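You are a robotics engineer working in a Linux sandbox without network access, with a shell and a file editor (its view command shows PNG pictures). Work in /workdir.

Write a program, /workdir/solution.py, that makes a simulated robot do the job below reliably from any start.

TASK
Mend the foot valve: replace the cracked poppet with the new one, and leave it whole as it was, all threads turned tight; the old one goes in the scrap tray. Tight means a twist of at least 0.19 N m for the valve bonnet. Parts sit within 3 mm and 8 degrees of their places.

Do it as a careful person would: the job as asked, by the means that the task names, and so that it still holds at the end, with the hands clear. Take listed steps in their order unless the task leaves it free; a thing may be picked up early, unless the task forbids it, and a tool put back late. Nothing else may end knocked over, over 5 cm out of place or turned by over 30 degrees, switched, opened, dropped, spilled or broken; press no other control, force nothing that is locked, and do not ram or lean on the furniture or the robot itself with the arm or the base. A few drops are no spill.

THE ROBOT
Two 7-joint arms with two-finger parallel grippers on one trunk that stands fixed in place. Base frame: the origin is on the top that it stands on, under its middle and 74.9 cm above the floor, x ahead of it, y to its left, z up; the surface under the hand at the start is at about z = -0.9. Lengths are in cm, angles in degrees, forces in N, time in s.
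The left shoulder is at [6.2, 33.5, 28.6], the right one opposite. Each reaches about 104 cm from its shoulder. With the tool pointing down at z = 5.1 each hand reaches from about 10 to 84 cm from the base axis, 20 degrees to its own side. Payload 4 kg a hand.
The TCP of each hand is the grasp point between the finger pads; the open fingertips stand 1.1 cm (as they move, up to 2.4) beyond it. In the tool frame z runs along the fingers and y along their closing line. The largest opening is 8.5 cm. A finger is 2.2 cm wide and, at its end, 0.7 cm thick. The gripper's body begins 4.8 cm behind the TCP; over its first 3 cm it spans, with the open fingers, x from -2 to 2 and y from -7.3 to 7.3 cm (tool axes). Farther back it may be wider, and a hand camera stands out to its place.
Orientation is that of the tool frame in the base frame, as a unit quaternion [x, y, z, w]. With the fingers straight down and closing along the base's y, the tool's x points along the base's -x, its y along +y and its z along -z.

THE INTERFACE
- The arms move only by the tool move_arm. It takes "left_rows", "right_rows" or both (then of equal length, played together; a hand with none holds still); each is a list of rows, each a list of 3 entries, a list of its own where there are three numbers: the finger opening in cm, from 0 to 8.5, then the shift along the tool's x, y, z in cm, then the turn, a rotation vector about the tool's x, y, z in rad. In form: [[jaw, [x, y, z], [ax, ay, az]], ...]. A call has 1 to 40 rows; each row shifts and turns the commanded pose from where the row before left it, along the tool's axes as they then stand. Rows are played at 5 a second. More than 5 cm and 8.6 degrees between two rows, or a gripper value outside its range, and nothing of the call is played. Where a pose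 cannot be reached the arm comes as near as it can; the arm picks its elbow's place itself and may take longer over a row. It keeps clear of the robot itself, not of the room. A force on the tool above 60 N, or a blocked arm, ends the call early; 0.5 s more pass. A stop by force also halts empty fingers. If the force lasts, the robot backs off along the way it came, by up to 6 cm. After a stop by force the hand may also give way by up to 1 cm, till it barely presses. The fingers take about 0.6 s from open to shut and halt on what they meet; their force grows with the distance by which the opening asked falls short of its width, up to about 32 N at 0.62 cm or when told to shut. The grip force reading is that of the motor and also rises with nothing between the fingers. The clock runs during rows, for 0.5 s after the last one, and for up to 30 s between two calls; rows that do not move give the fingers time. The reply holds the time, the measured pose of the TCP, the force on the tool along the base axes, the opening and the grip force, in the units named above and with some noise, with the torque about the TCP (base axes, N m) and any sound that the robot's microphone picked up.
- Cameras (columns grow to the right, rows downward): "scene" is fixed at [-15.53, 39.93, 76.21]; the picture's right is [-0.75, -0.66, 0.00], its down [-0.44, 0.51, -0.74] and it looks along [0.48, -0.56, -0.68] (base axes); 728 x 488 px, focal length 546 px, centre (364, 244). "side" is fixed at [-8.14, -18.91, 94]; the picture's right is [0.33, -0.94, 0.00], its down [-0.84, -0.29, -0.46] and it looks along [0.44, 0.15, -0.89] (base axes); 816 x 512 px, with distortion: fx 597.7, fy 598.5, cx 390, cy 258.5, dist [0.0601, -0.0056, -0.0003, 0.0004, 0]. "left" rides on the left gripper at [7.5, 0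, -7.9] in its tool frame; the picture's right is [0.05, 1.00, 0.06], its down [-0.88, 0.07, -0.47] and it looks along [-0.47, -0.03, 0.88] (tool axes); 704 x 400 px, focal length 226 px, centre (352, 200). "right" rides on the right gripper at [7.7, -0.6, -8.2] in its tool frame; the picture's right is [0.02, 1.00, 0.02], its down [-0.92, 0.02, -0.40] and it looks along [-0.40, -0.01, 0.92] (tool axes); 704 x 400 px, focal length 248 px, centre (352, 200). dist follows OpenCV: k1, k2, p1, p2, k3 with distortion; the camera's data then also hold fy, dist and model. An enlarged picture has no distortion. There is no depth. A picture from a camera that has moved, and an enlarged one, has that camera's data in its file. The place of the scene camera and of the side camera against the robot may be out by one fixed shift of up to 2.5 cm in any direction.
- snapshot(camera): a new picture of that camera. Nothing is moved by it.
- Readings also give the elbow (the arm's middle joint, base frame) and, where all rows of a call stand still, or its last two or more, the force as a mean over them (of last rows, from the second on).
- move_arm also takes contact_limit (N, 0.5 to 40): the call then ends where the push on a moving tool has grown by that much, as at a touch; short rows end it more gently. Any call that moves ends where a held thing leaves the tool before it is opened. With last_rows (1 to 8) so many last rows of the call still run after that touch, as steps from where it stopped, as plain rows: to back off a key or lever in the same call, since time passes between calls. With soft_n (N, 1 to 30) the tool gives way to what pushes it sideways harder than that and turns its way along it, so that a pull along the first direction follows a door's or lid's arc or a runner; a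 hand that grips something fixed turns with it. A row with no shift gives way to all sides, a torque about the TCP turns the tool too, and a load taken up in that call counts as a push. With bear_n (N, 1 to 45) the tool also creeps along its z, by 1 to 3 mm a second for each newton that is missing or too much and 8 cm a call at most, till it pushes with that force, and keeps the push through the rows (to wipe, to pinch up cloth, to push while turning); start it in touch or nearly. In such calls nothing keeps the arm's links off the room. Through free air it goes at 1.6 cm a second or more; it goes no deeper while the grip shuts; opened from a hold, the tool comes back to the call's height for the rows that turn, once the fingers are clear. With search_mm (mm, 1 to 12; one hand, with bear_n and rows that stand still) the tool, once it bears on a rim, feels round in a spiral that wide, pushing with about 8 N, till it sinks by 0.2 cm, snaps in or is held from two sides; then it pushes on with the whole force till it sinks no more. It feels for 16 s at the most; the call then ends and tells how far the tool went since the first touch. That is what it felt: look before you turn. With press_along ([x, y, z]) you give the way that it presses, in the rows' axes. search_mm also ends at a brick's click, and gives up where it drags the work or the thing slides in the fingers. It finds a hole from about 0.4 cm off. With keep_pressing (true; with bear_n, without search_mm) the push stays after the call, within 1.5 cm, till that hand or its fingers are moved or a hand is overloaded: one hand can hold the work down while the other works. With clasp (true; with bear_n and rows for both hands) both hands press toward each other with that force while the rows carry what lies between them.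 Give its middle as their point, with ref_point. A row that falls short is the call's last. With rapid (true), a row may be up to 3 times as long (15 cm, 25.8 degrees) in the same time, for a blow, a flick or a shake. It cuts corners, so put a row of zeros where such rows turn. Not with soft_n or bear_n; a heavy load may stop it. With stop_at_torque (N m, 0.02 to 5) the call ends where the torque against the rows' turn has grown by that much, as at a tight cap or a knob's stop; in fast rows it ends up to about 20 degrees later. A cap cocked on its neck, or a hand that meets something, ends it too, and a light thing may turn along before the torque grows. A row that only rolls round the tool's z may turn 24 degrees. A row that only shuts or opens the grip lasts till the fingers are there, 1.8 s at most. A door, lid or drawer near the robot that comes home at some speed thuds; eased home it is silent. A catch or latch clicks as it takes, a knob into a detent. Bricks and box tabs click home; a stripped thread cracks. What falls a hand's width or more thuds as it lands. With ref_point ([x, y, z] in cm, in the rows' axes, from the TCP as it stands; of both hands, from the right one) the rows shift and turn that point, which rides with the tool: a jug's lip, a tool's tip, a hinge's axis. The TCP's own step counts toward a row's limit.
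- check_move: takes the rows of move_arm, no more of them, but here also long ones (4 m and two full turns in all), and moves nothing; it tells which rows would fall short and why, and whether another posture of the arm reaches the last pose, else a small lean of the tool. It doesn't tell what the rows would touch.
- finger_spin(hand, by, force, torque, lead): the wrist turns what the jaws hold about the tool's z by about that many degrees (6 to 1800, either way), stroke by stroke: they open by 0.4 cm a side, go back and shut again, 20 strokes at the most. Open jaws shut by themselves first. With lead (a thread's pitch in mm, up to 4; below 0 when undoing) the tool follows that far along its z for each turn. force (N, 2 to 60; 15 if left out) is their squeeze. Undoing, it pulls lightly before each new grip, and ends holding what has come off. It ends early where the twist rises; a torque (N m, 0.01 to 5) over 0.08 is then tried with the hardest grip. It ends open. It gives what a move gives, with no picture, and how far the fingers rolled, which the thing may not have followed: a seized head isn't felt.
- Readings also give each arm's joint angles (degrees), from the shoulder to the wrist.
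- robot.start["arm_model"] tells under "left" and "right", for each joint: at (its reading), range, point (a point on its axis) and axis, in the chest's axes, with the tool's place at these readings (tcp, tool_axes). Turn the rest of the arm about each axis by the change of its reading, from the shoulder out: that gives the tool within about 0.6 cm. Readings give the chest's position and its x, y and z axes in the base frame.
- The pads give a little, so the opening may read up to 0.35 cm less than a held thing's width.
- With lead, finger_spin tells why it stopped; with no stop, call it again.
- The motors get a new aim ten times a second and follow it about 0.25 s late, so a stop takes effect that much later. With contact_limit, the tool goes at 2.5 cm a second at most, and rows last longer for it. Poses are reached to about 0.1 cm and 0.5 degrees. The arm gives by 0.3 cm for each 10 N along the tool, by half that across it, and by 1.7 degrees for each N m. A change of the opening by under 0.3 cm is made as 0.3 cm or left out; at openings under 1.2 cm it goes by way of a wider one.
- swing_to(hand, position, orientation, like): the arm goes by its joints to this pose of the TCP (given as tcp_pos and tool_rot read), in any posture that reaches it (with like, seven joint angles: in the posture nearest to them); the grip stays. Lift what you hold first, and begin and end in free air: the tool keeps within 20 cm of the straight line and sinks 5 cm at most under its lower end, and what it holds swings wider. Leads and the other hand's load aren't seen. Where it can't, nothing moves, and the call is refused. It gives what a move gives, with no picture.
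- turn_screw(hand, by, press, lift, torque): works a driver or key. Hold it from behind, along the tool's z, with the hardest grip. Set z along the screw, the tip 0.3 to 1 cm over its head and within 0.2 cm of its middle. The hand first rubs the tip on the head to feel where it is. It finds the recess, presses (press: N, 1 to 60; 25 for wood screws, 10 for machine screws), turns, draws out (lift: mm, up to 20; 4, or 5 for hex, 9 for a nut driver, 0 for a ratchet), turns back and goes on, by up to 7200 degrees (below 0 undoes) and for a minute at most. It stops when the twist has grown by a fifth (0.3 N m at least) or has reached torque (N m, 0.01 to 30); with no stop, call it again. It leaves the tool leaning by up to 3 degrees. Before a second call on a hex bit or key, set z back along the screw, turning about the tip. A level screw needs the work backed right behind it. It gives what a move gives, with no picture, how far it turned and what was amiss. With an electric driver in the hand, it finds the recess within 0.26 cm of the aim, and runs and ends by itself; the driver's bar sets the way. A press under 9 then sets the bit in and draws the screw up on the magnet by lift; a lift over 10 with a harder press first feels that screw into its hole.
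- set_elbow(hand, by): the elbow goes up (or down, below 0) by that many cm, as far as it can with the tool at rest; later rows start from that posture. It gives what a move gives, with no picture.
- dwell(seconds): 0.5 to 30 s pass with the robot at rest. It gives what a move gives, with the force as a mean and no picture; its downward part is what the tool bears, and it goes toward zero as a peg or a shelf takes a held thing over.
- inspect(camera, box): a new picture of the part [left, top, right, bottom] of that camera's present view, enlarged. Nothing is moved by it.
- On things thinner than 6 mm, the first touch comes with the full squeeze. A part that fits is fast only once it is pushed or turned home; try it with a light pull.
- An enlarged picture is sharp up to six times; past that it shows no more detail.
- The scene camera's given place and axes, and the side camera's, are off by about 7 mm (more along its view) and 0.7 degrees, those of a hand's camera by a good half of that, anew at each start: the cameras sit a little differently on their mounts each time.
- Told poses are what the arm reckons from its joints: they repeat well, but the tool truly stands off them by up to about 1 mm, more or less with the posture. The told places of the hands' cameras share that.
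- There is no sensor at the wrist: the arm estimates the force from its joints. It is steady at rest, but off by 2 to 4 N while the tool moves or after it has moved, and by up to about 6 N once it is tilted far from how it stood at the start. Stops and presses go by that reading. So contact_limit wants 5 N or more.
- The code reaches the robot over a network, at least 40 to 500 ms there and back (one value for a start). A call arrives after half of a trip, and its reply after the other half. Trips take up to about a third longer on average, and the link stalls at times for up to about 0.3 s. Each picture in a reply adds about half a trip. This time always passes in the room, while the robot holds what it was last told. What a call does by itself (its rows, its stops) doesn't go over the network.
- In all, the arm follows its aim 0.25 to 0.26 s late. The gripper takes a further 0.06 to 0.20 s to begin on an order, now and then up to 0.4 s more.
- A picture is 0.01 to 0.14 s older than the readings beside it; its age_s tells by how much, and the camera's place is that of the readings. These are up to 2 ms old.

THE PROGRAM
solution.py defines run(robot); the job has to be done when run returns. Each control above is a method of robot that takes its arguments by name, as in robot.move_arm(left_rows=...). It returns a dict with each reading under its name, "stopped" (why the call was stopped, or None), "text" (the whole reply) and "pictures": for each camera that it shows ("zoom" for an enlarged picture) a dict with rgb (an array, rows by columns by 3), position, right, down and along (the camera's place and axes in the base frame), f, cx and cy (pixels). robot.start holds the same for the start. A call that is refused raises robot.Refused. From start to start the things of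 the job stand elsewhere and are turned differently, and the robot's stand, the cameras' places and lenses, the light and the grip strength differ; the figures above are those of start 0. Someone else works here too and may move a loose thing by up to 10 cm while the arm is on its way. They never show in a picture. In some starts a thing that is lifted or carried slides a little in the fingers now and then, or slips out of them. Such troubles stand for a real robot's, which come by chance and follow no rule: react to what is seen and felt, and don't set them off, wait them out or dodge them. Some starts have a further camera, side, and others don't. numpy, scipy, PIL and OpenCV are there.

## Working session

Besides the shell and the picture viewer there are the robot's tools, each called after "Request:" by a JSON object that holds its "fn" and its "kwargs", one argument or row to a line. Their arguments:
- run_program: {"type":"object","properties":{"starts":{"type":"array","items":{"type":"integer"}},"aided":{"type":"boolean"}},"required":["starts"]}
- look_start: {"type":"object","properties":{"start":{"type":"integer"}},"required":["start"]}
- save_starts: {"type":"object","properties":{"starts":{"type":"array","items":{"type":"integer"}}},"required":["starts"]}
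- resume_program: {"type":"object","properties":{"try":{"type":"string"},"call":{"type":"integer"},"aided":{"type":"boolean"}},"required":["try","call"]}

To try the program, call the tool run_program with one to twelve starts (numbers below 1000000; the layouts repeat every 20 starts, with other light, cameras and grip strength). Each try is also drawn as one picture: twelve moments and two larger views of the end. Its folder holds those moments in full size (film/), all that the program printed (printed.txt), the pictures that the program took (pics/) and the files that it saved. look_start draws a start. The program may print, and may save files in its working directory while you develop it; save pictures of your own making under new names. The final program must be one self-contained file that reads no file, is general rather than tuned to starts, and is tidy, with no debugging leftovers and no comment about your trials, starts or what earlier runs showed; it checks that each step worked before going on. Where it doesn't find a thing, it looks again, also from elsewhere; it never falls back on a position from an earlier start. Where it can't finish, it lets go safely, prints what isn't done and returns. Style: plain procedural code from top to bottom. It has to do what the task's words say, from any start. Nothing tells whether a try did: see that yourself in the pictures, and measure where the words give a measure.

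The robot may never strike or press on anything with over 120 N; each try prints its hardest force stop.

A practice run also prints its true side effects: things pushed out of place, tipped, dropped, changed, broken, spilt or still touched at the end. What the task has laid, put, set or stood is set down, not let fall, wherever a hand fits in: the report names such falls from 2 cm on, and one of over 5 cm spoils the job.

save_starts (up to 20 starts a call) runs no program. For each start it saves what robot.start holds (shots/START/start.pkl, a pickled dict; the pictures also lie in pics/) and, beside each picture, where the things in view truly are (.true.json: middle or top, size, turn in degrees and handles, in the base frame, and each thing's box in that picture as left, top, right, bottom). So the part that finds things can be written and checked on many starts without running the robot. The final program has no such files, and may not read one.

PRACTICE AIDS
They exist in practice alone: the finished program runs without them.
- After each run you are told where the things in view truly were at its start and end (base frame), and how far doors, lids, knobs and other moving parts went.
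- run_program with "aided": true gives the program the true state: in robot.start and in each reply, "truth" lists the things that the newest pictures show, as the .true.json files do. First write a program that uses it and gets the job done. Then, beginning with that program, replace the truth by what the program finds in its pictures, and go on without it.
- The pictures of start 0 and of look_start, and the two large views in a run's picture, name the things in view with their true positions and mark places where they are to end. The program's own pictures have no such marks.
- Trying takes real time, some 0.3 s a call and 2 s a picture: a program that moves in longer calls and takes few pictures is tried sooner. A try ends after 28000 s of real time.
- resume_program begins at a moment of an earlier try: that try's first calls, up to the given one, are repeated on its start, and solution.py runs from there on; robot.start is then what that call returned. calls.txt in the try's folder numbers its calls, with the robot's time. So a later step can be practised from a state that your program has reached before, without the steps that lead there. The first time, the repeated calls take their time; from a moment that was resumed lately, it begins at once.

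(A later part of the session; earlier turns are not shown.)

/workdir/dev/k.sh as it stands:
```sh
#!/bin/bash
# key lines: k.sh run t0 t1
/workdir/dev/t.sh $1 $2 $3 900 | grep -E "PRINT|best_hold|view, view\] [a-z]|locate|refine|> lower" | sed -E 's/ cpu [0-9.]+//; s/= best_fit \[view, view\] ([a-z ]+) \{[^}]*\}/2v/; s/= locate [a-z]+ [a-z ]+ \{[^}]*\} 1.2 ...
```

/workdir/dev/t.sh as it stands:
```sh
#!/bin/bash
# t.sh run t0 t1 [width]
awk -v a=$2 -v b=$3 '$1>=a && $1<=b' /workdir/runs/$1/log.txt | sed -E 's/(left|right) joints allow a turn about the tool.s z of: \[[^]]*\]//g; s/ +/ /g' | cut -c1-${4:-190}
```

View /tmp/a.png

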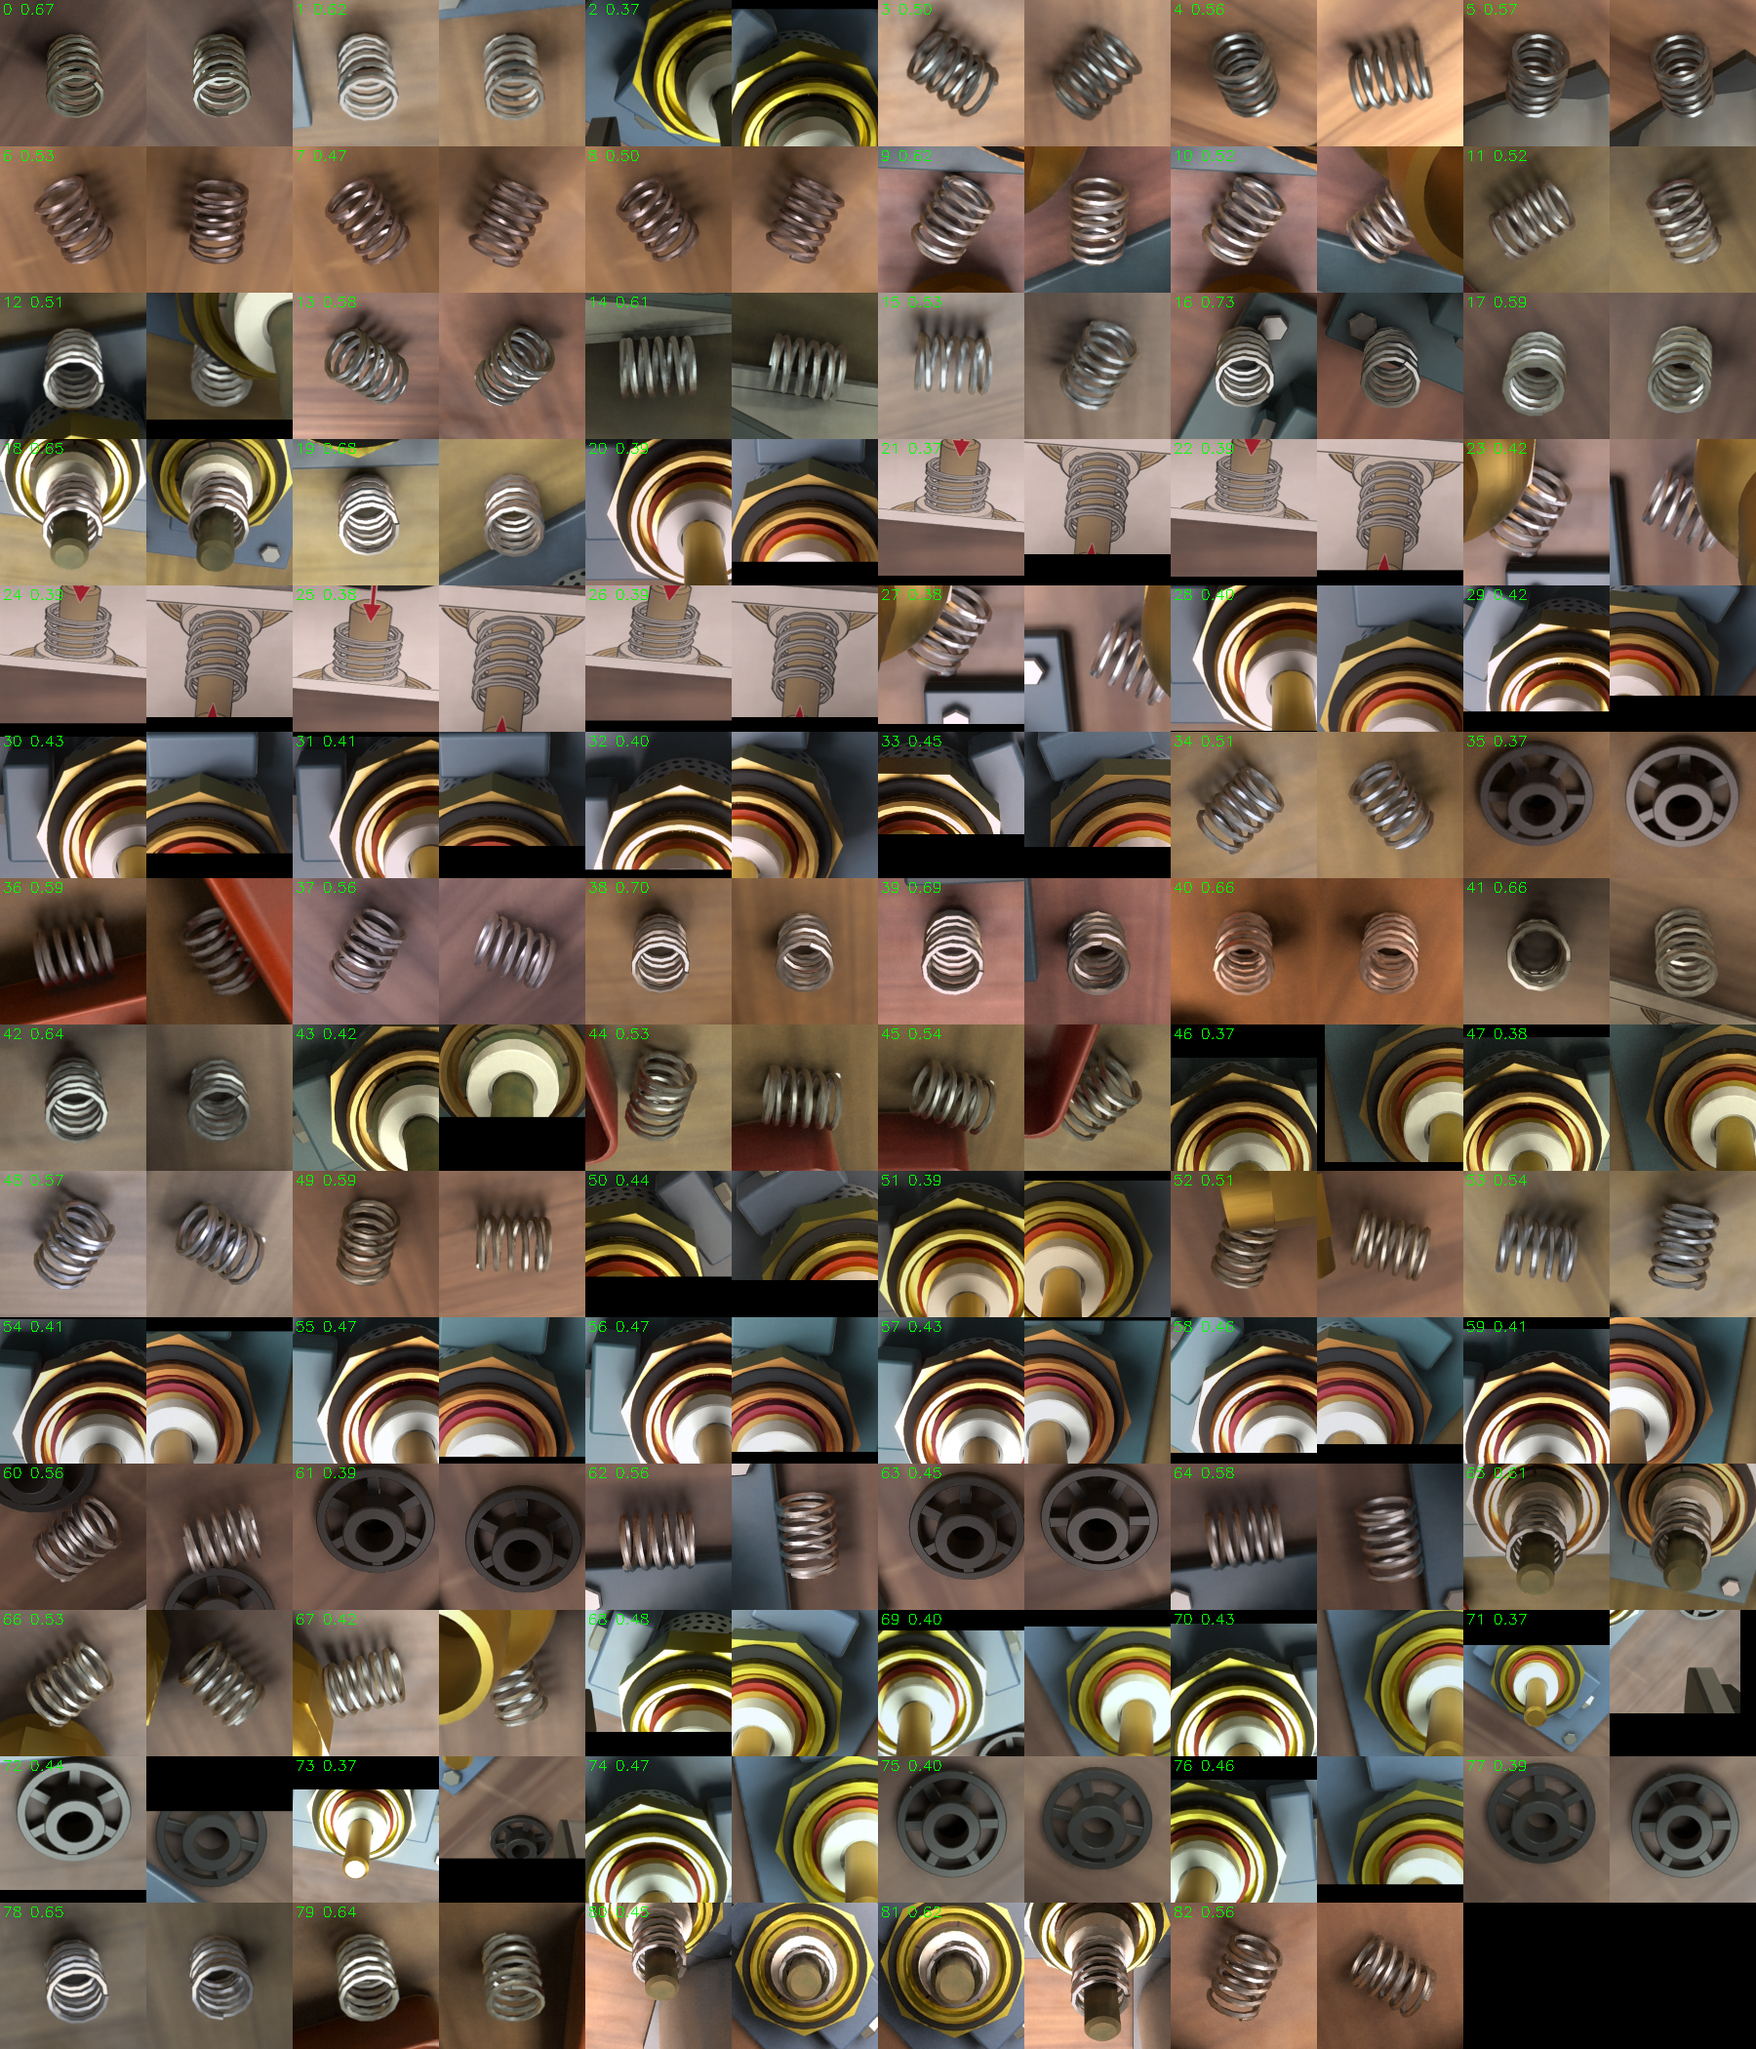

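```bash
cd /workdir && sed -i 's/| grep -v " loc \*\$"/| grep -v -e " loc *$" -e close_views -e is_it -e locNone/' dev/k.sh; dev/k.sh 026_start230 670 1000 | grep -v "score=0.[0-3]"; dev/t.sh 026_start230 690 703 | grep move | tail -3;  dev/t.sh 026_start230 790 804 | grep move | tail -2; echo; dev/k.sh 026_start249 900 1153| grep -v "score=0.[0-3]"; dev/t.sh 026_start249 950 959 | grep move; echo;  dev/k.sh 026_start236 586 1015 | grep -e spacer -e PRINT -e 2v| grep -v "score=0.[0-3]"
```

```text
 672.3 > lower {cost=2.21 tcp=[21.56 3.52 7.76] turn=h-120/l0 place={[21.54 3.49 5.24] [ 0. -0. 1.]}}
 687.3 refine spacer 1 {[21.63 3.45 5.24] [0. 0. 1.] score=0.88}
 687.3  spring valve -> hold(left h-14 l25 s-65 tcp[23.91 17.43 2.41] foot[-1.38 -0. -2.64]) strain 13.8
 697.5 refine spring 1 {[21.77 18.05 0.6 ] [ 0.96 -0.28 0. ] score=0.63}
 702.1 PRINT the left hand can't get round the spring
 775.4 2v -> {[21.8 18.06 0.8 ] [ 0.96 -0.29 -0.04] score=0.54} 
 775.4  spring valve -> hold(right h-17 l25 s-65 tcp[24.06 17.37 2.41] foot[-1.38 -0. -2.64]) strain 14.0
 796.9 refine spring 1 {[21.59 18.03 0.62] [ 0.97 -0.26 0. ] score=0.62}
 796.9 loc TRUTH [23.0, 17.7, 0.6] tilt 90 ERR [-0.17 -0.01 0.02]
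 803.5 PRINT the right hand can't get round the spring
 881.2 2v -> {[24.18 17.08 0.71] [-0.96 0.28 0.04] score=0.56} 
 881.2  spring valve -> hold(left h-16 l25 s-65 tcp[23.98 17.13 2.41] foot[-1.38 0. -2.64]) strain 15.6
 895.2 refine spring 1 {[21.45 17.9 0.56] [ 0.96 -0.27 0. ] score=0.63}
 903.3 PRINT the left hand can't get round the spring
 974.6 2v -> {[24.23 17.12 0.78] [-0.97 0.26 -0. ] score=0.48} 
 974.6  spring valve -> hold(right h-15 l25 s-65 tcp[24.03 17.17 2.41] foot[-1.38 -0. -2.64]) strain 15.7
 994.9 refine spring 1 {[21.51 17.84 0.61] [ 0.96 -0.27 0. ] score=0.64}
 994.9 loc TRUTH [22.9, 17.5, 0.6] tilt 90 ERR [-0.15 -0.01 0.01]
 698.9 . move l 11 7 [24.09, 17.32, 5.1] h-16/l25 F [1.0, 0.2, 4.8] Mz 0.02 o 3.43 j [10, 41, -31, 121, 14, 46, -34] ez 60 stopped in row 5 (left hand): TOUCH
 700.7 . move l 14 7 [24.1, 17.33, 5.09] h-16/l25 F [0.1, -0.2, 6.5] Mz -0.01 o 3.43 j [10, 41, -30, 121, 14, 46, -34] ez 60 stopped in row 4 (left hand): TOUCH
 702.1 . move l 19 20 [24.06, 17.36, 14.44] h-16/l25 F [-0.3, 2.3, 1.7] Mz -0.03 o 3.43 j [4, 28, -36, 117, 6, 62, -29] ez 65
 801.9 . move r 14 7 [23.89, 17.46, 5.14] h-15/l25 F [1.4, 0.1, 1.5] Mz 0.4 o 3.46 j [61, 51, 7, 81, -34, 60, -49] ez 54 stopped in row 4 (right hand): TOUCH
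 803.5 . move r 19 20 [23.86, 17.44, 14.53] h-15/l25 F [0.0, 0.9, -0.9] Mz 0.07 o 3.46 j [62, 43, 9, 77, -31, 71, -56] ez 58

 907.8 refine spring 1 {[17.76 9.05 -0.09] [0. 0. 1.] score=0.70}
 907.8 loc TRUTH [17.5, 9.3, 0.7] tilt 0 ERR [ 0.26 -0.25 0.43]
 926.8 > lower {cost=4.27 tcp=[ 15.52 -26.35 9. ] turn=h-15/l0 place={[ 15.48 -26.34 6.28] [ 0. -0. 1.]}}
 943.1 refine spring 1 {[ 15.34 -26.39 6.27] [0. 0. 1.] score=0.62}
 943.1 loc TRUTH [15.0, -26.3, 7.2] tilt 0 ERR [ 0.34 -0.09 0.3 ]
 943.1  stem guide valve -> hold(left h-90 l0 s0 tcp[ 28.46 -18.12 2.99] foot[ 0. 0. -2.98]) strain 1.0
 954.5 refine stem guide 1 {[ 28.46 -18.11 0. ] [0. 0. 1.] score=0.77}
 954.5 loc TRUTH [28.5, -17.8, 0.1] tilt 0 ERR [-0.04 -0.31 0.55]
 958.8 PRINT the left hand gets no grip on the stem guide
1000.2 2v -> {[ 28.84 -17.84 -0.82] [ 0.11 -0.01 0.99] score=0.57} TRUTH [29.0, -17.8, 0.1] tilt 0 ERR [-0.09 -0.05 -0.28]
1042.2 2v -> {[ 20.32 -22.89 -1.12] [-0.89 0.08 0.44] score=0.55} TRUTH [29.0, -17.8, 0.1] tilt 0 ERR [-9.26 -5.04 -0.93]
1063.5 2v -> {[ 15.31 -25.93 4.68] [-0.02 0.02 -1. ] score=0.57} TRUTH [29.0, -17.8, 0.1] tilt 0 ERR [-13.71 -8.11 3.93]
1152.9 PRINT STUCK stem guide valve the stem guide can't be found
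 950.1 . move l 18 9 [28.49, -18.06, 5.53] h-90/l-0 F [-0.4, 1.2, -0.6] Mz 0.04 o 3.37 j [45, 55, -40, 80, 39, 58, -4] ez 52
 954.5 refine stem guide 1 {foot=[ 28.46 -18.11 0. ] axis=[0. 0. 1.] score=0.77} moved [-0. 0.01 -0. ]
 954.5 . move l 8 7 [28.43, -18.05, 2.93] h-90/l0 F [-0.3, -0.8, 0.4] Mz 0.02 o 3.37 j [46, 57, -38, 80, 39, 55, -4] ez 51
 957.4 . move l 1 [28.52, -18.15, 3.15] h-90/l0 F [-2.0, 0.4, 2.1] Mz 0.0 o 0.0 j [46, 57, -38, 80, 39, 56, -4] ez 51
 958.8 . move l 1 [28.5, -18.13, 3.0] h-90/l0 F [-0.2, 0.7, -0.3] Mz 0.04 o 3.88 j [46, 57, -38, 80, 39, 55, -4] ez 51

 586.5 PRINT the spacer has slipped out of the fingers
 594.0 2v -> {[ 18.19 -22.02 12.64] [0.93 0.09 0.36] score=0.47} 
 610.7 2v -> {[ 15.51 -21.04 4.18] [0.78 0.6 0.19] score=0.45} 
 639.1 2v -> {[ 9.07 -12.95 1.57] [ 0.08 -0.96 0.27] score=0.48} 
 658.9 2v -> {[ 19.53 -23.7 4.72] [-0.13 0.99 -0.08] score=0.44} 
 682.6 2v -> {[ 18.51 -17.04 3.97] [-0.22 -0.86 0.46] score=0.61} TRUTH [29.1, -20.5, 0.4] tilt 0 ERR [-10.69 3.08 3.77]
 702.3 2v -> {[ 19.55 -23.68 4.76] [-0.1 0.99 -0.02] score=0.47} 
 776.8 2v -> {[-0.2 -2.49 4.17] [-0. -1. -0.04] score=0.67} 
 889.2  spacer valve -> hold(left h-90 l35 s-55 tcp[-0.21 -4.93 5.76] foot[-1.08 -0. -2.71]) strain 15.1
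 889.2 PRINT the left hand finds no way
 899.0  spacer valve -> hold(left h-90 l35 s-55 tcp[-0.21 -4.93 5.76] foot[-1.08 -0. -2.71]) strain 22.1
 908.0 PRINT the spacer isn't where it was
 911.2 PRINT the left hand finds no way
 983.2 2v -> {[-0.71 -2.48 3.6 ] [-0.01 -1. -0.04] score=0.66} 
 983.2  spacer valve -> hold(left h-90 l35 s-55 tcp[-0.72 -4.92 5.19] foot[-1.08 0. -2.71]) strain 20.7
 991.5 PRINT the left hand finds no way
 996.0  spacer valve -> hold(left h-90 l35 s-55 tcp[-0.72 -4.92 5.19] foot[-1.08 0. -2.71]) strain 27.7
1004.8 PRINT the left hand met something on its way down
1007.2  spacer valve -> hold(left h90 l-40 s50 tcp[-0.72 -5.02 5.12] foot[ 0.96 -0. -2.81]) strain 28.4
1007.2 PRINT the left hand finds no way
1015.0 PRINT STUCK spacer valve no hand can get at the spacer
```

```bash
cd /workdir && sed -n 1,420p dev/main.py
```

```text
"""Replace the cracked poppet of a foot valve.

Lengths are in cm and angles in degrees, in the base frame. The frame of a part has z along
its axis, from its foot up. The frame of a hand has z from the fingers up to the wrist and x
toward its camera.
"""
from types import SimpleNamespace as Record

import cv2
import numpy as np
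from scipy import ndimage
from scipy.optimize import minimize
from scipy.spatial.transform import Rotation as Rot

UP = np.array([0., 0., 1.])
FLAT = np.array([1., 1., 0.])
FLIP = np.diag([1., -1., -1.])  # between a hand's frame and its tool frame
SIDES = {'left': 1, 'right': -1}
STATIONS = [(37, 27, 36), (26, 14, 38), (39, 6, 38), (26, 48, 38)]  # to look from, for the left hand
HEADINGS = np.arange(-180, 180, 15)
REDNESS = np.array([1, -1.25, 0.25])  # of the logarithms of red, green and blue; brass comes to about 0
PROPPED = (25, 70)  # leans that are tried for a part that may rest against something
FINEST = 0.07  # the smallest detail that is looked for in a picture
GAP = 1.4  # by which the jaws open wider than the part between them
STROKE = 90  # degrees that the bonnet turns in one grip
PITCH = 0.2
TWIST = 0.3  # N m: well over the 0.19 asked, since the arm only estimates it

# The round parts at their nominal size. outline, rings: (radius, height over the foot) of what a
# camera sees as edges; seat: height of the foot over the bench in the whole valve; width, grip:
# where the fingertips take it; rests: leans at which it can lie; least: score that counts as seen.
BONNET = Record(
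    name='bonnet', seat=4.66, width=2.95, grip=6.8, bore=1.13, rests=(90,), least=0.5,
    outline=[(2.78, 0), (2.7, 4.5), (2.48, 5.3), (2.05, 5.95), (1.53, 6.35), (1.52, 8.9), (1.39, 9.72)],
    rings=[(2.7, 0), (1.52, 6.35), (1.39, 9.72), (1.13, 9.73)])
GUIDE = Record(
    name='stem guide', seat=8.86, width=2.05, grip=0.6, bore=0.6, rests=(180,), least=0.62,
    outline=[(2.02, 0), (2.02, 0.48), (1.02, 0.49), (1.02, 1.32)],
    rings=[(2.02, 0), (1.74, 0), (0.6, 0), (2.02, 0.48), (1.74, 0.49), (1.02, 1.32), (0.6, 1.32)])
SPRING = Record(
    name='spring', seat=6.36, width=2.0, grip=0.35, bore=0.8, rests=(90,), least=0.43,
    outline=[(0.98, 0), (0.98, 2.5)],
    rings=[(r, z) for r in (0.8, 0.98) for z in (0.04, *np.linspace(0.04, 2.46, 10), 2.46)])
SPACER = Record(
    name='spacer', seat=5.48, width=2.66, grip=0.18, bore=0.6, rests=(90,), least=0.64,
    outline=[(1.33, 0), (1.33, 0.87)],
    rings=[(1.33, 0), (0.6, 0), (1.33, 0.87), (0.6, 0.87)])
NEW = Record(
    name='new poppet', seat=3.38, width=1.12, grip=4.0, bore=0, rests=(48, 103, 180), least=0.5,
    outline=[(0.44, 0), (0.56, 0.2), (0.56, 1.3), (1.72, 1.31), (1.72, 1.72), (1.54, 1.73), (1.54, 2.08),
             (0.56, 2.09), (0.56, 6.65), (0.44, 6.85)],
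    rings=[(0.44, 0), (1.72, 1.31), (1.72, 1.72), (1.54, 2.08), (0.56, 2.09), (0.56, 6.65), (0.44, 6.85)])
OLD = Record(**{**vars(NEW), 'name': 'cracked poppet', 'rests': (48, 103), 'least': 0.42})
PARTS = (BONNET, GUIDE, SPRING, SPACER, OLD, NEW)

job = Record()  # what has been found out so far


class Mishap(Exception):
    """A step went wrong and can be tried again."""


class Stuck(Exception):
    """The job can't go on."""


# ---------------------------------------------------------------- geometry

def norm(v):
    return np.linalg.norm(v, axis=-1)


def wrap(angle):
    return (angle + 180) % 360 - 180


def bearing(v):
    return np.degrees(np.arctan2(v[..., 1], v[..., 0]))


def frame(heading, lean=0.):
    """The frame whose x points along the heading and whose z leans that way."""
    return Rot.from_euler('ZY', np.stack(np.broadcast_arrays(heading, lean), -1), degrees=True).as_matrix()


def heading_of(turn):
    return wrap(bearing(turn[..., 1]) - 90)


def lean_of(axis):
    return np.degrees(np.arccos(np.clip(axis[2], -1, 1)))


def lattice(*ranges):
    return np.stack(np.meshgrid(*ranges, indexing='ij'), -1)


def at_least(point, level):
    return point * FLAT + max(point[2], level) * UP


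def fingertip(opening):
    """How far the fingertips stand beyond the TCP."""
    return np.sqrt(5.715 ** 2 - (opening / 2 - 0.6) ** 2) - 3.305


def height(part):
    return job.size * part.outline[-1][1]


def radius(part):
    return job.size * max(part.outline)[0]


def underside(part, axis):
    """How far a part with this axis reaches below its foot."""
    return job.size * np.max([r * norm(axis[..., :2]) - z * axis[..., 2] for r, z in part.outline], 0)


def top(part, place):
    return place.foot[2] + underside(part, -place.axis)


def middle(part, place):
    return place.foot + height(part) / 2 * place.axis


def resting(part, spot, axis):
    """The place of a part that rests with its middle over the spot."""
    return Record(foot=spot + underside(part, axis)[..., None] * UP - height(part) / 2 * axis * FLAT, axis=axis)


def axes_at(leans):
    return [UP] + [frame(heading, lean)[:, 2] for lean in leans for heading in range(0, 360, 12 if lean < 180 else 360)]


def seated(part):
    """The place of a part in the whole valve."""
    return Record(foot=job.valve + job.size * part.seat * UP, axis=UP)


def in_valve(part, place):
    off = place.foot - seated(part).foot
    return norm(off[:2]) < 0.6 and abs(off[2]) < (1.3 if part is BONNET else 0.5) and lean_of(place.axis) < 8


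def where(part):
    centre, depth = middle(part, part.place), tray_depth()
    if in_valve(part, part.place):
        return 'valve'
    if depth[cell_of(centre)] > 1.2 and depth[cell_of(part.place.foot)] and depth[cell_of(2 * centre - part.place.foot)]:
        return 'tray'
    return 'bench' if norm((centre - job.valve)[:2]) > 7 else 'plate'


# ---------------------------------------------------------------- pictures

def project(view, points):
    c = (points - view.pos) @ view.axes.T
    return view.centre + view.f * c[..., :2] / np.maximum(c[..., 2:], 0.1)


def sample(image, uv):
    return cv2.remap(image, uv.astype(np.float32), None, cv2.INTER_LINEAR)


def shrunk(image, factor):
    return cv2.resize(image, None, fx=factor, fy=factor, interpolation=cv2.INTER_AREA)


def look(hand, point=None, half=None):
    """A view from a hand's camera: all of it, or enlarged to about half cm round the point."""
    tcp, turn = pose(hand)
    if point is None:
        picture = job.robot.snapshot(camera=hand)['pictures'][hand]
    else:
        whole = job.whole_view[hand]
        point = (point - tcp) @ turn @ whole.turn.T + whole.tcp
        size = np.array(whole.tone.shape[1::-1])
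        share = 2 * half * whole.f / max((point - whole.pos) @ whole.axes[2], 1) / size[1]
        box = size / 2 * np.clip(share, 1 / 6, 1)
        uv = np.clip(project(whole, point), box, size - box)
        picture = job.robot.inspect(camera=hand, box=[round(v) for v in (*uv - box, *uv + box)])['pictures']['zoom']
    axes = np.array([picture[key] for key in ('right', 'down', 'along')])
    return Record(pos=picture['position'] + job.mount_error[hand] @ axes, axes=axes, f=picture['f'],
                  centre=np.array([picture['cx'], picture['cy']]) - 0.5, tcp=tcp, turn=turn, opening=opening(hand),
                  tone=cv2.GaussianBlur(np.log(picture['rgb'].astype(np.float32) + 25), (0, 0), 0.8), fields={})


def in_sight(view, points):
    """Which points lie in the picture and not behind the hand's own fingers."""
    uv = project(view, points)
    seen = ((uv > 5) & (uv < np.array(view.tone.shape[1::-1]) - 6)).all(-1)
    eye, points = (view.pos - view.tcp) @ view.turn, (points - view.tcp) @ view.turn
    for face in (1.15, -1.15):
        t = (eye[0] - face) / np.maximum(eye[0] - points[..., 0], 1e-6)
        hit = eye + t[..., None] * (points - eye)
        up, out = hit[..., 2] + fingertip(view.opening), abs(hit[..., 1]) - view.opening / 2
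        seen &= (t > 1) | (up < -0.1) | (out > 1 + 0.8 * up) | ((out < -0.08) & (up < 5))
    return seen


def normals(view, points, tangents):
    """The normals, in the picture, of pieces of edge."""
    along = project(view, points + 0.01 * tangents) - project(view, points)
    return along[:, ::-1] * [1, -1] / (norm(along)[:, None] + 1e-12)


def edge_field(view, fine, coarse):
    """The direction of the picture's edges as a doubled angle, of length 1 where they are clear.

    They are found with the picture shrunk by the factor fine, and pooled as if shrunk by coarse.
    """
    if (fine, coarse) not in view.fields:
        tone = shrunk(view.tone, fine)
        gx, gy = cv2.Sobel(tone, -1, 1, 0) / 8, cv2.Sobel(tone, -1, 0, 1) / 8
        tensor = np.dstack([(gx * gx - gy * gy).sum(2), 2 * (gx * gy).sum(2), (gx * gx + gy * gy).sum(2)])
        tensor = cv2.GaussianBlur(shrunk(tensor, coarse / fine), (0, 0), 0.7)
        view.fields[fine, coarse] = tensor[..., :2] / np.sqrt((tensor[..., 2:] + 1e-9) * (tensor[..., 2:] + 0.1 ** 2))
    return view.fields[fine, coarse]


def agreement(view, points, tangents, step):
    """How well the picture's edges run along a model's, within about step cm (1 at best).

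    points holds one row of the model's points for each place that is tried.
    """
    if not len(tangents):
        return np.zeros(len(points))
    central = points[len(points) // 2]
    pixel = norm(central[0] - view.pos) / view.f
    fine, coarse = (min(1., 2 ** (round(2 * np.log2(2.2 * pixel / length)) / 2)) for length in (FINEST, step))
    field = sample(edge_field(view, fine, coarse), (project(view, points) + 0.5) * coarse - 0.5)
    nx, ny = normals(view, central, tangents).T
    return field.reshape(len(points), -1) @ np.column_stack([nx * nx - ny * ny, 2 * nx * ny]).ravel() / len(nx)


def climb(score, count):
    """The nearest peak of a score over so many unknowns, each of the order of 1, and its height."""
    start = np.vstack([np.zeros(count), 0.5 * np.eye(count)])
    peak = minimize(lambda x: 0.002 * x @ x - score(x), start[0], method='Nelder-Mead',
                    options=dict(initial_simplex=start, xatol=0.02, fatol=1e-4))
    return peak.x, score(peak.x)


def mount_error(views):
    """How far a hand's camera sits off its told place, from where it sees the light sides of the pads."""
    borders = [((0.164, 3.6), (0.164, 0.6), 12), ((0.671, 1.5), (0.671, 3.6), 8), ((0.6, 3.73), (0.24, 3.73), 5)]
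    models = []
    for view in views:
        points, tangents = [], []
        for side in (-1, 1):
            for *ends, count in borders:
                a, b = np.array([(1.11, side * (view.opening / 2 + y), z - fingertip(view.opening)) for y, z in ends])
                points += list(np.linspace(a, b, count))
                tangents += [side * (b - a)] * count
        points = view.tcp + points @ view.turn.T
        slope = np.dstack(np.gradient(cv2.GaussianBlur(view.tone.mean(2), (0, 0), 1.5))[::-1])
        slope /= np.hypot(norm(slope), 0.02)[..., None]
        models.append((view, points, normals(view, points, tangents @ view.turn.T), slope))

    def score(errors):
        return np.mean([(sample(slope, project(view, points - (errors @ view.axes)[:, None])) * inward).sum(2)
                        for view, points, inward, slope in models], (0, 2))

    across = np.arange(-1.4, 1.4, 0.04)
    errors = lattice(across, across, np.arange(-2.4, 2.4, 0.1)).reshape(len(across), -1, 3)
    rough = errors.reshape(-1, 3)[np.argmax([score(row) for row in errors])]
    x, match = climb(lambda x: score(rough + 0.05 * x[None])[0], 3)
    return rough + 0.05 * x, match


# ---------------------------------------------------------------- parts in pictures

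def edge_pieces(part):
    """Short pieces of the rings (r, z, 0, 0, angle) and of the outline (r, z, dr, dz, side)."""
    pieces = [(r, z, 0, 0, angle) for r, z in part.rings for angle in np.arange(0, 2 * np.pi, 0.12 / r)]
    for p, q in zip(np.array(part.outline), np.array(part.outline[1:])):
        along = (q - p) / norm(q - p)
        pieces += [(*p + t * along, *along, side) for t in np.arange(0.06, norm(q - p), 0.12) for side in (-1, 1)]
    return np.array(pieces).T


def part_edges(view, part, place, count):
    """Points and tangents spread evenly over what a view shows of a part's rings and outline."""
    r, z, dr, dz, angle = part.pieces
    across = np.cross(place.axis, view.pos - place.foot) + 1e-9
    basis = np.array([np.cross(across, place.axis) / norm(across), across / norm(across), place.axis])
    eye = basis @ (view.pos - place.foot) / job.size
    ring = dz == 0
    grazing = (r + dr * (eye[2] - z) / (dz + ring)) / eye[0]
    angle = np.where(ring, angle, angle * np.arccos(np.clip(grazing, -1, 1)))
    cos, sin = np.cos(angle), np.sin(angle)
    points = np.column_stack([r * cos, r * sin, z])
    tangents = np.column_stack([dr * cos - ring * sin, dr * sin + ring * cos, dz]) @ basis

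    rays = points + np.geomspace(0.1, 9, 16)[:, None, None] * (eye - points) / norm(eye - points)[:, None]
    ray_r, ray_z = np.hypot(rays[..., 0], rays[..., 1]), rays[..., 2]
    wall, level = np.array(part.outline).T
    hidden = (ray_r > part.bore + 0.02) & (ray_r < np.interp(ray_z, level, wall, 0, 0) - 0.02)
    if 0 < part.bore < 1 and in_valve(part, place):
        hidden |= (ray_r < NEW.width / 2) & (ray_z < NEW.seat + NEW.outline[-1][1] - part.seat)
    points = place.foot + job.size * points @ basis
    shown = (ring | (abs(grazing) < 1)) & ~hidden.any(0)
    keep = shown & in_sight(view, points)
    if keep.sum() <= 0.4 * shown.sum():
        return points[:0], tangents[:0]
    run = np.cumsum(keep * norm(project(view, points + 0.01 * tangents) - project(view, points)))
    chosen = np.searchsorted(run, (np.arange(count) + 0.5) / count * run[-1])
    return points[chosen], tangents[chosen]


def search(views, part, guesses, reach, step):
    """Slide each guessed place sideways by up to reach to where it fits best; the best come first."""
    steps = np.arange(-reach, reach + 1e-6, step)
    shifts = lattice(steps, steps, [0.]).reshape(-1, 1, 3)
    found = []
    for guess in guesses:
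        score = 0
        for view in views:
            points, tangents = part_edges(view, part, guess, 80)
            score += agreement(view, points + shifts, tangents, step) / len(views)
        found.append(Record(foot=guess.foot + shifts[score.argmax(), 0], axis=guess.axis, score=score.max()))
    return sorted(found, key=lambda place: -place.score)


def refine(views, part, place, rise=0.05, tilt=0.):
    """Fit a part closely; rise and tilt (rad) tell how unsure its height and its lean are."""
    models = [part_edges(view, part, place, 300) for view in views]
    pivot = middle(part, place)
    sight = (views[0].pos - pivot) / (views[0].pos - pivot)[2]
    shifts = np.array([[0.2, 0, 0], [0, 0.2, 0], rise * sight])
    turns = np.diag([tilt, tilt, 0.08])[[tilt > 0, tilt > 0, abs(place.axis[2]) < 0.99]]

    def moved(x, points, directions):
        turn = Rot.from_rotvec(x[3:] @ turns).as_matrix().T
        return pivot + x[:3] @ shifts + (points - pivot) @ turn, directions @ turn

    x, score = climb(lambda x: np.mean([agreement(view, *moved(x, points[None], tangents), FINEST)
                                        for view, (points, tangents) in zip(views, models)]), 3 + len(turns))
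    foot, axis = moved(x, place.foot, place.axis)
    return Record(foot=foot, axis=axis, score=score)


def best_fit(views, part, guess):
    """Fit a part of which neither the height nor the way it lies is known yet."""
    centre = middle(part, guess)
    sight = (views[0].pos - centre) / (views[0].pos - centre)[2]
    guesses = [Record(foot=centre + rise * sight - height(part) / 2 * axis, axis=axis)
               for axis in axes_at(part.rests + PROPPED) for rise in (np.arange(-1, 3.1, 0.5) if views[1:] else [0])]
    fits = [refine(views, part, refine(views, part, place, 0.3, 0.08), 0.2, 0.04)
            for place in search(views, part, guesses, 1.8, 0.2)[:3]]
    return max(fits, key=lambda place: place.score)


def apart(part, places, ruled_out):
    """The first four of the places that lie neither on one another nor on a point that is ruled out."""
    chosen, taken = [], list(ruled_out)
    for place in places:
        if len(chosen) < 4 and all(norm(middle(part, place) - point) > 2 for point in taken):
            chosen.append(place)
            taken.append(middle(part, place))
    return chosen


def seal_redness(view, place):
    turn = frame(bearing(place.axis), lean_of(place.axis))
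    outward = np.array([turn @ frame(angle)[:, 0] for angle in range(0, 360, 10)])
    outward = outward[np.argsort(outward @ (place.foot - view.pos))[:12]]
    seal = place.foot + job.size * (1.58 * outward + 1.52 * place.axis)
    return np.median(sample(view.tone, project(view, seal[None])) @ REDNESS)


def is_it(views, part, place):
    """Does the part fit well enough? The poppets differ only in colour: the new one's seal is red."""
    if place.score < part.least or part.bore:
        return place.score >= part.least
    redness = max(seal_redness(view, place) for view in views)
    return redness > 0.24 if part is NEW else redness < 0.32


def look_at(hand, part, place, margin):
    return look(hand, middle(part, place), max(0.4 * height(part), 2) + margin)


def locate(hand, part, guess, reach):
    """The part's place within reach of the guess, from a new close view; None if it isn't there."""
    view = look_at(hand, part, guess, 0.6 + reach / 2)
    place = refine([view], part, search([view], part, [guess], reach, 0.1)[0])
    return place if place.score >= part.least * (0.85 if norm(place.foot - guess.foot) < 0.5 else 1) else None


# ---------------------------------------------------------------- the bench

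CELL = 0.5
BENCH = lattice(np.arange(-12, 66, CELL), np.arange(-60, 60, CELL), [0.])[:, :, 0]
IN_FRONT = (abs(BENCH[..., 0] - 22) < 14) & (abs(BENCH[..., 1]) < 40)


def cells_near(point, distance):
    return norm(BENCH - point * FLAT) < distance


def cell_of(points):
    index = np.clip(np.round((points - BENCH[0, 0])[..., :2] / CELL), 0, np.array(BENCH.shape[:2]) - 1).astype(int)
    return index[..., 0], index[..., 1]


def without_grain(view):
    """The cells where a view shows something smooth, such as a carton, whatever its colour."""
    cells = BENCH + job.bench * UP
    light, seen = sample(cv2.GaussianBlur(view.tone.mean(2), (0, 0), 1), project(view, cells)), in_sight(view, cells)
    grain = ndimage.uniform_filter(abs(cv2.GaussianBlur(light, (0, 0), 0.8) - cv2.GaussianBlur(light, (0, 0), 1.6)), 7)
    smooth = seen & (BENCH[..., 0] > 22) & (grain < 0.36 * np.percentile(grain[seen & IN_FRONT], 25))
    return ndimage.maximum_filter(ndimage.minimum_filter(smooth, 3), 15)


def bare_bench(view):
    """For each cell of the bench: is plain wood all that this view shows there?"""
    cells = BENCH + job.bench * UP
```

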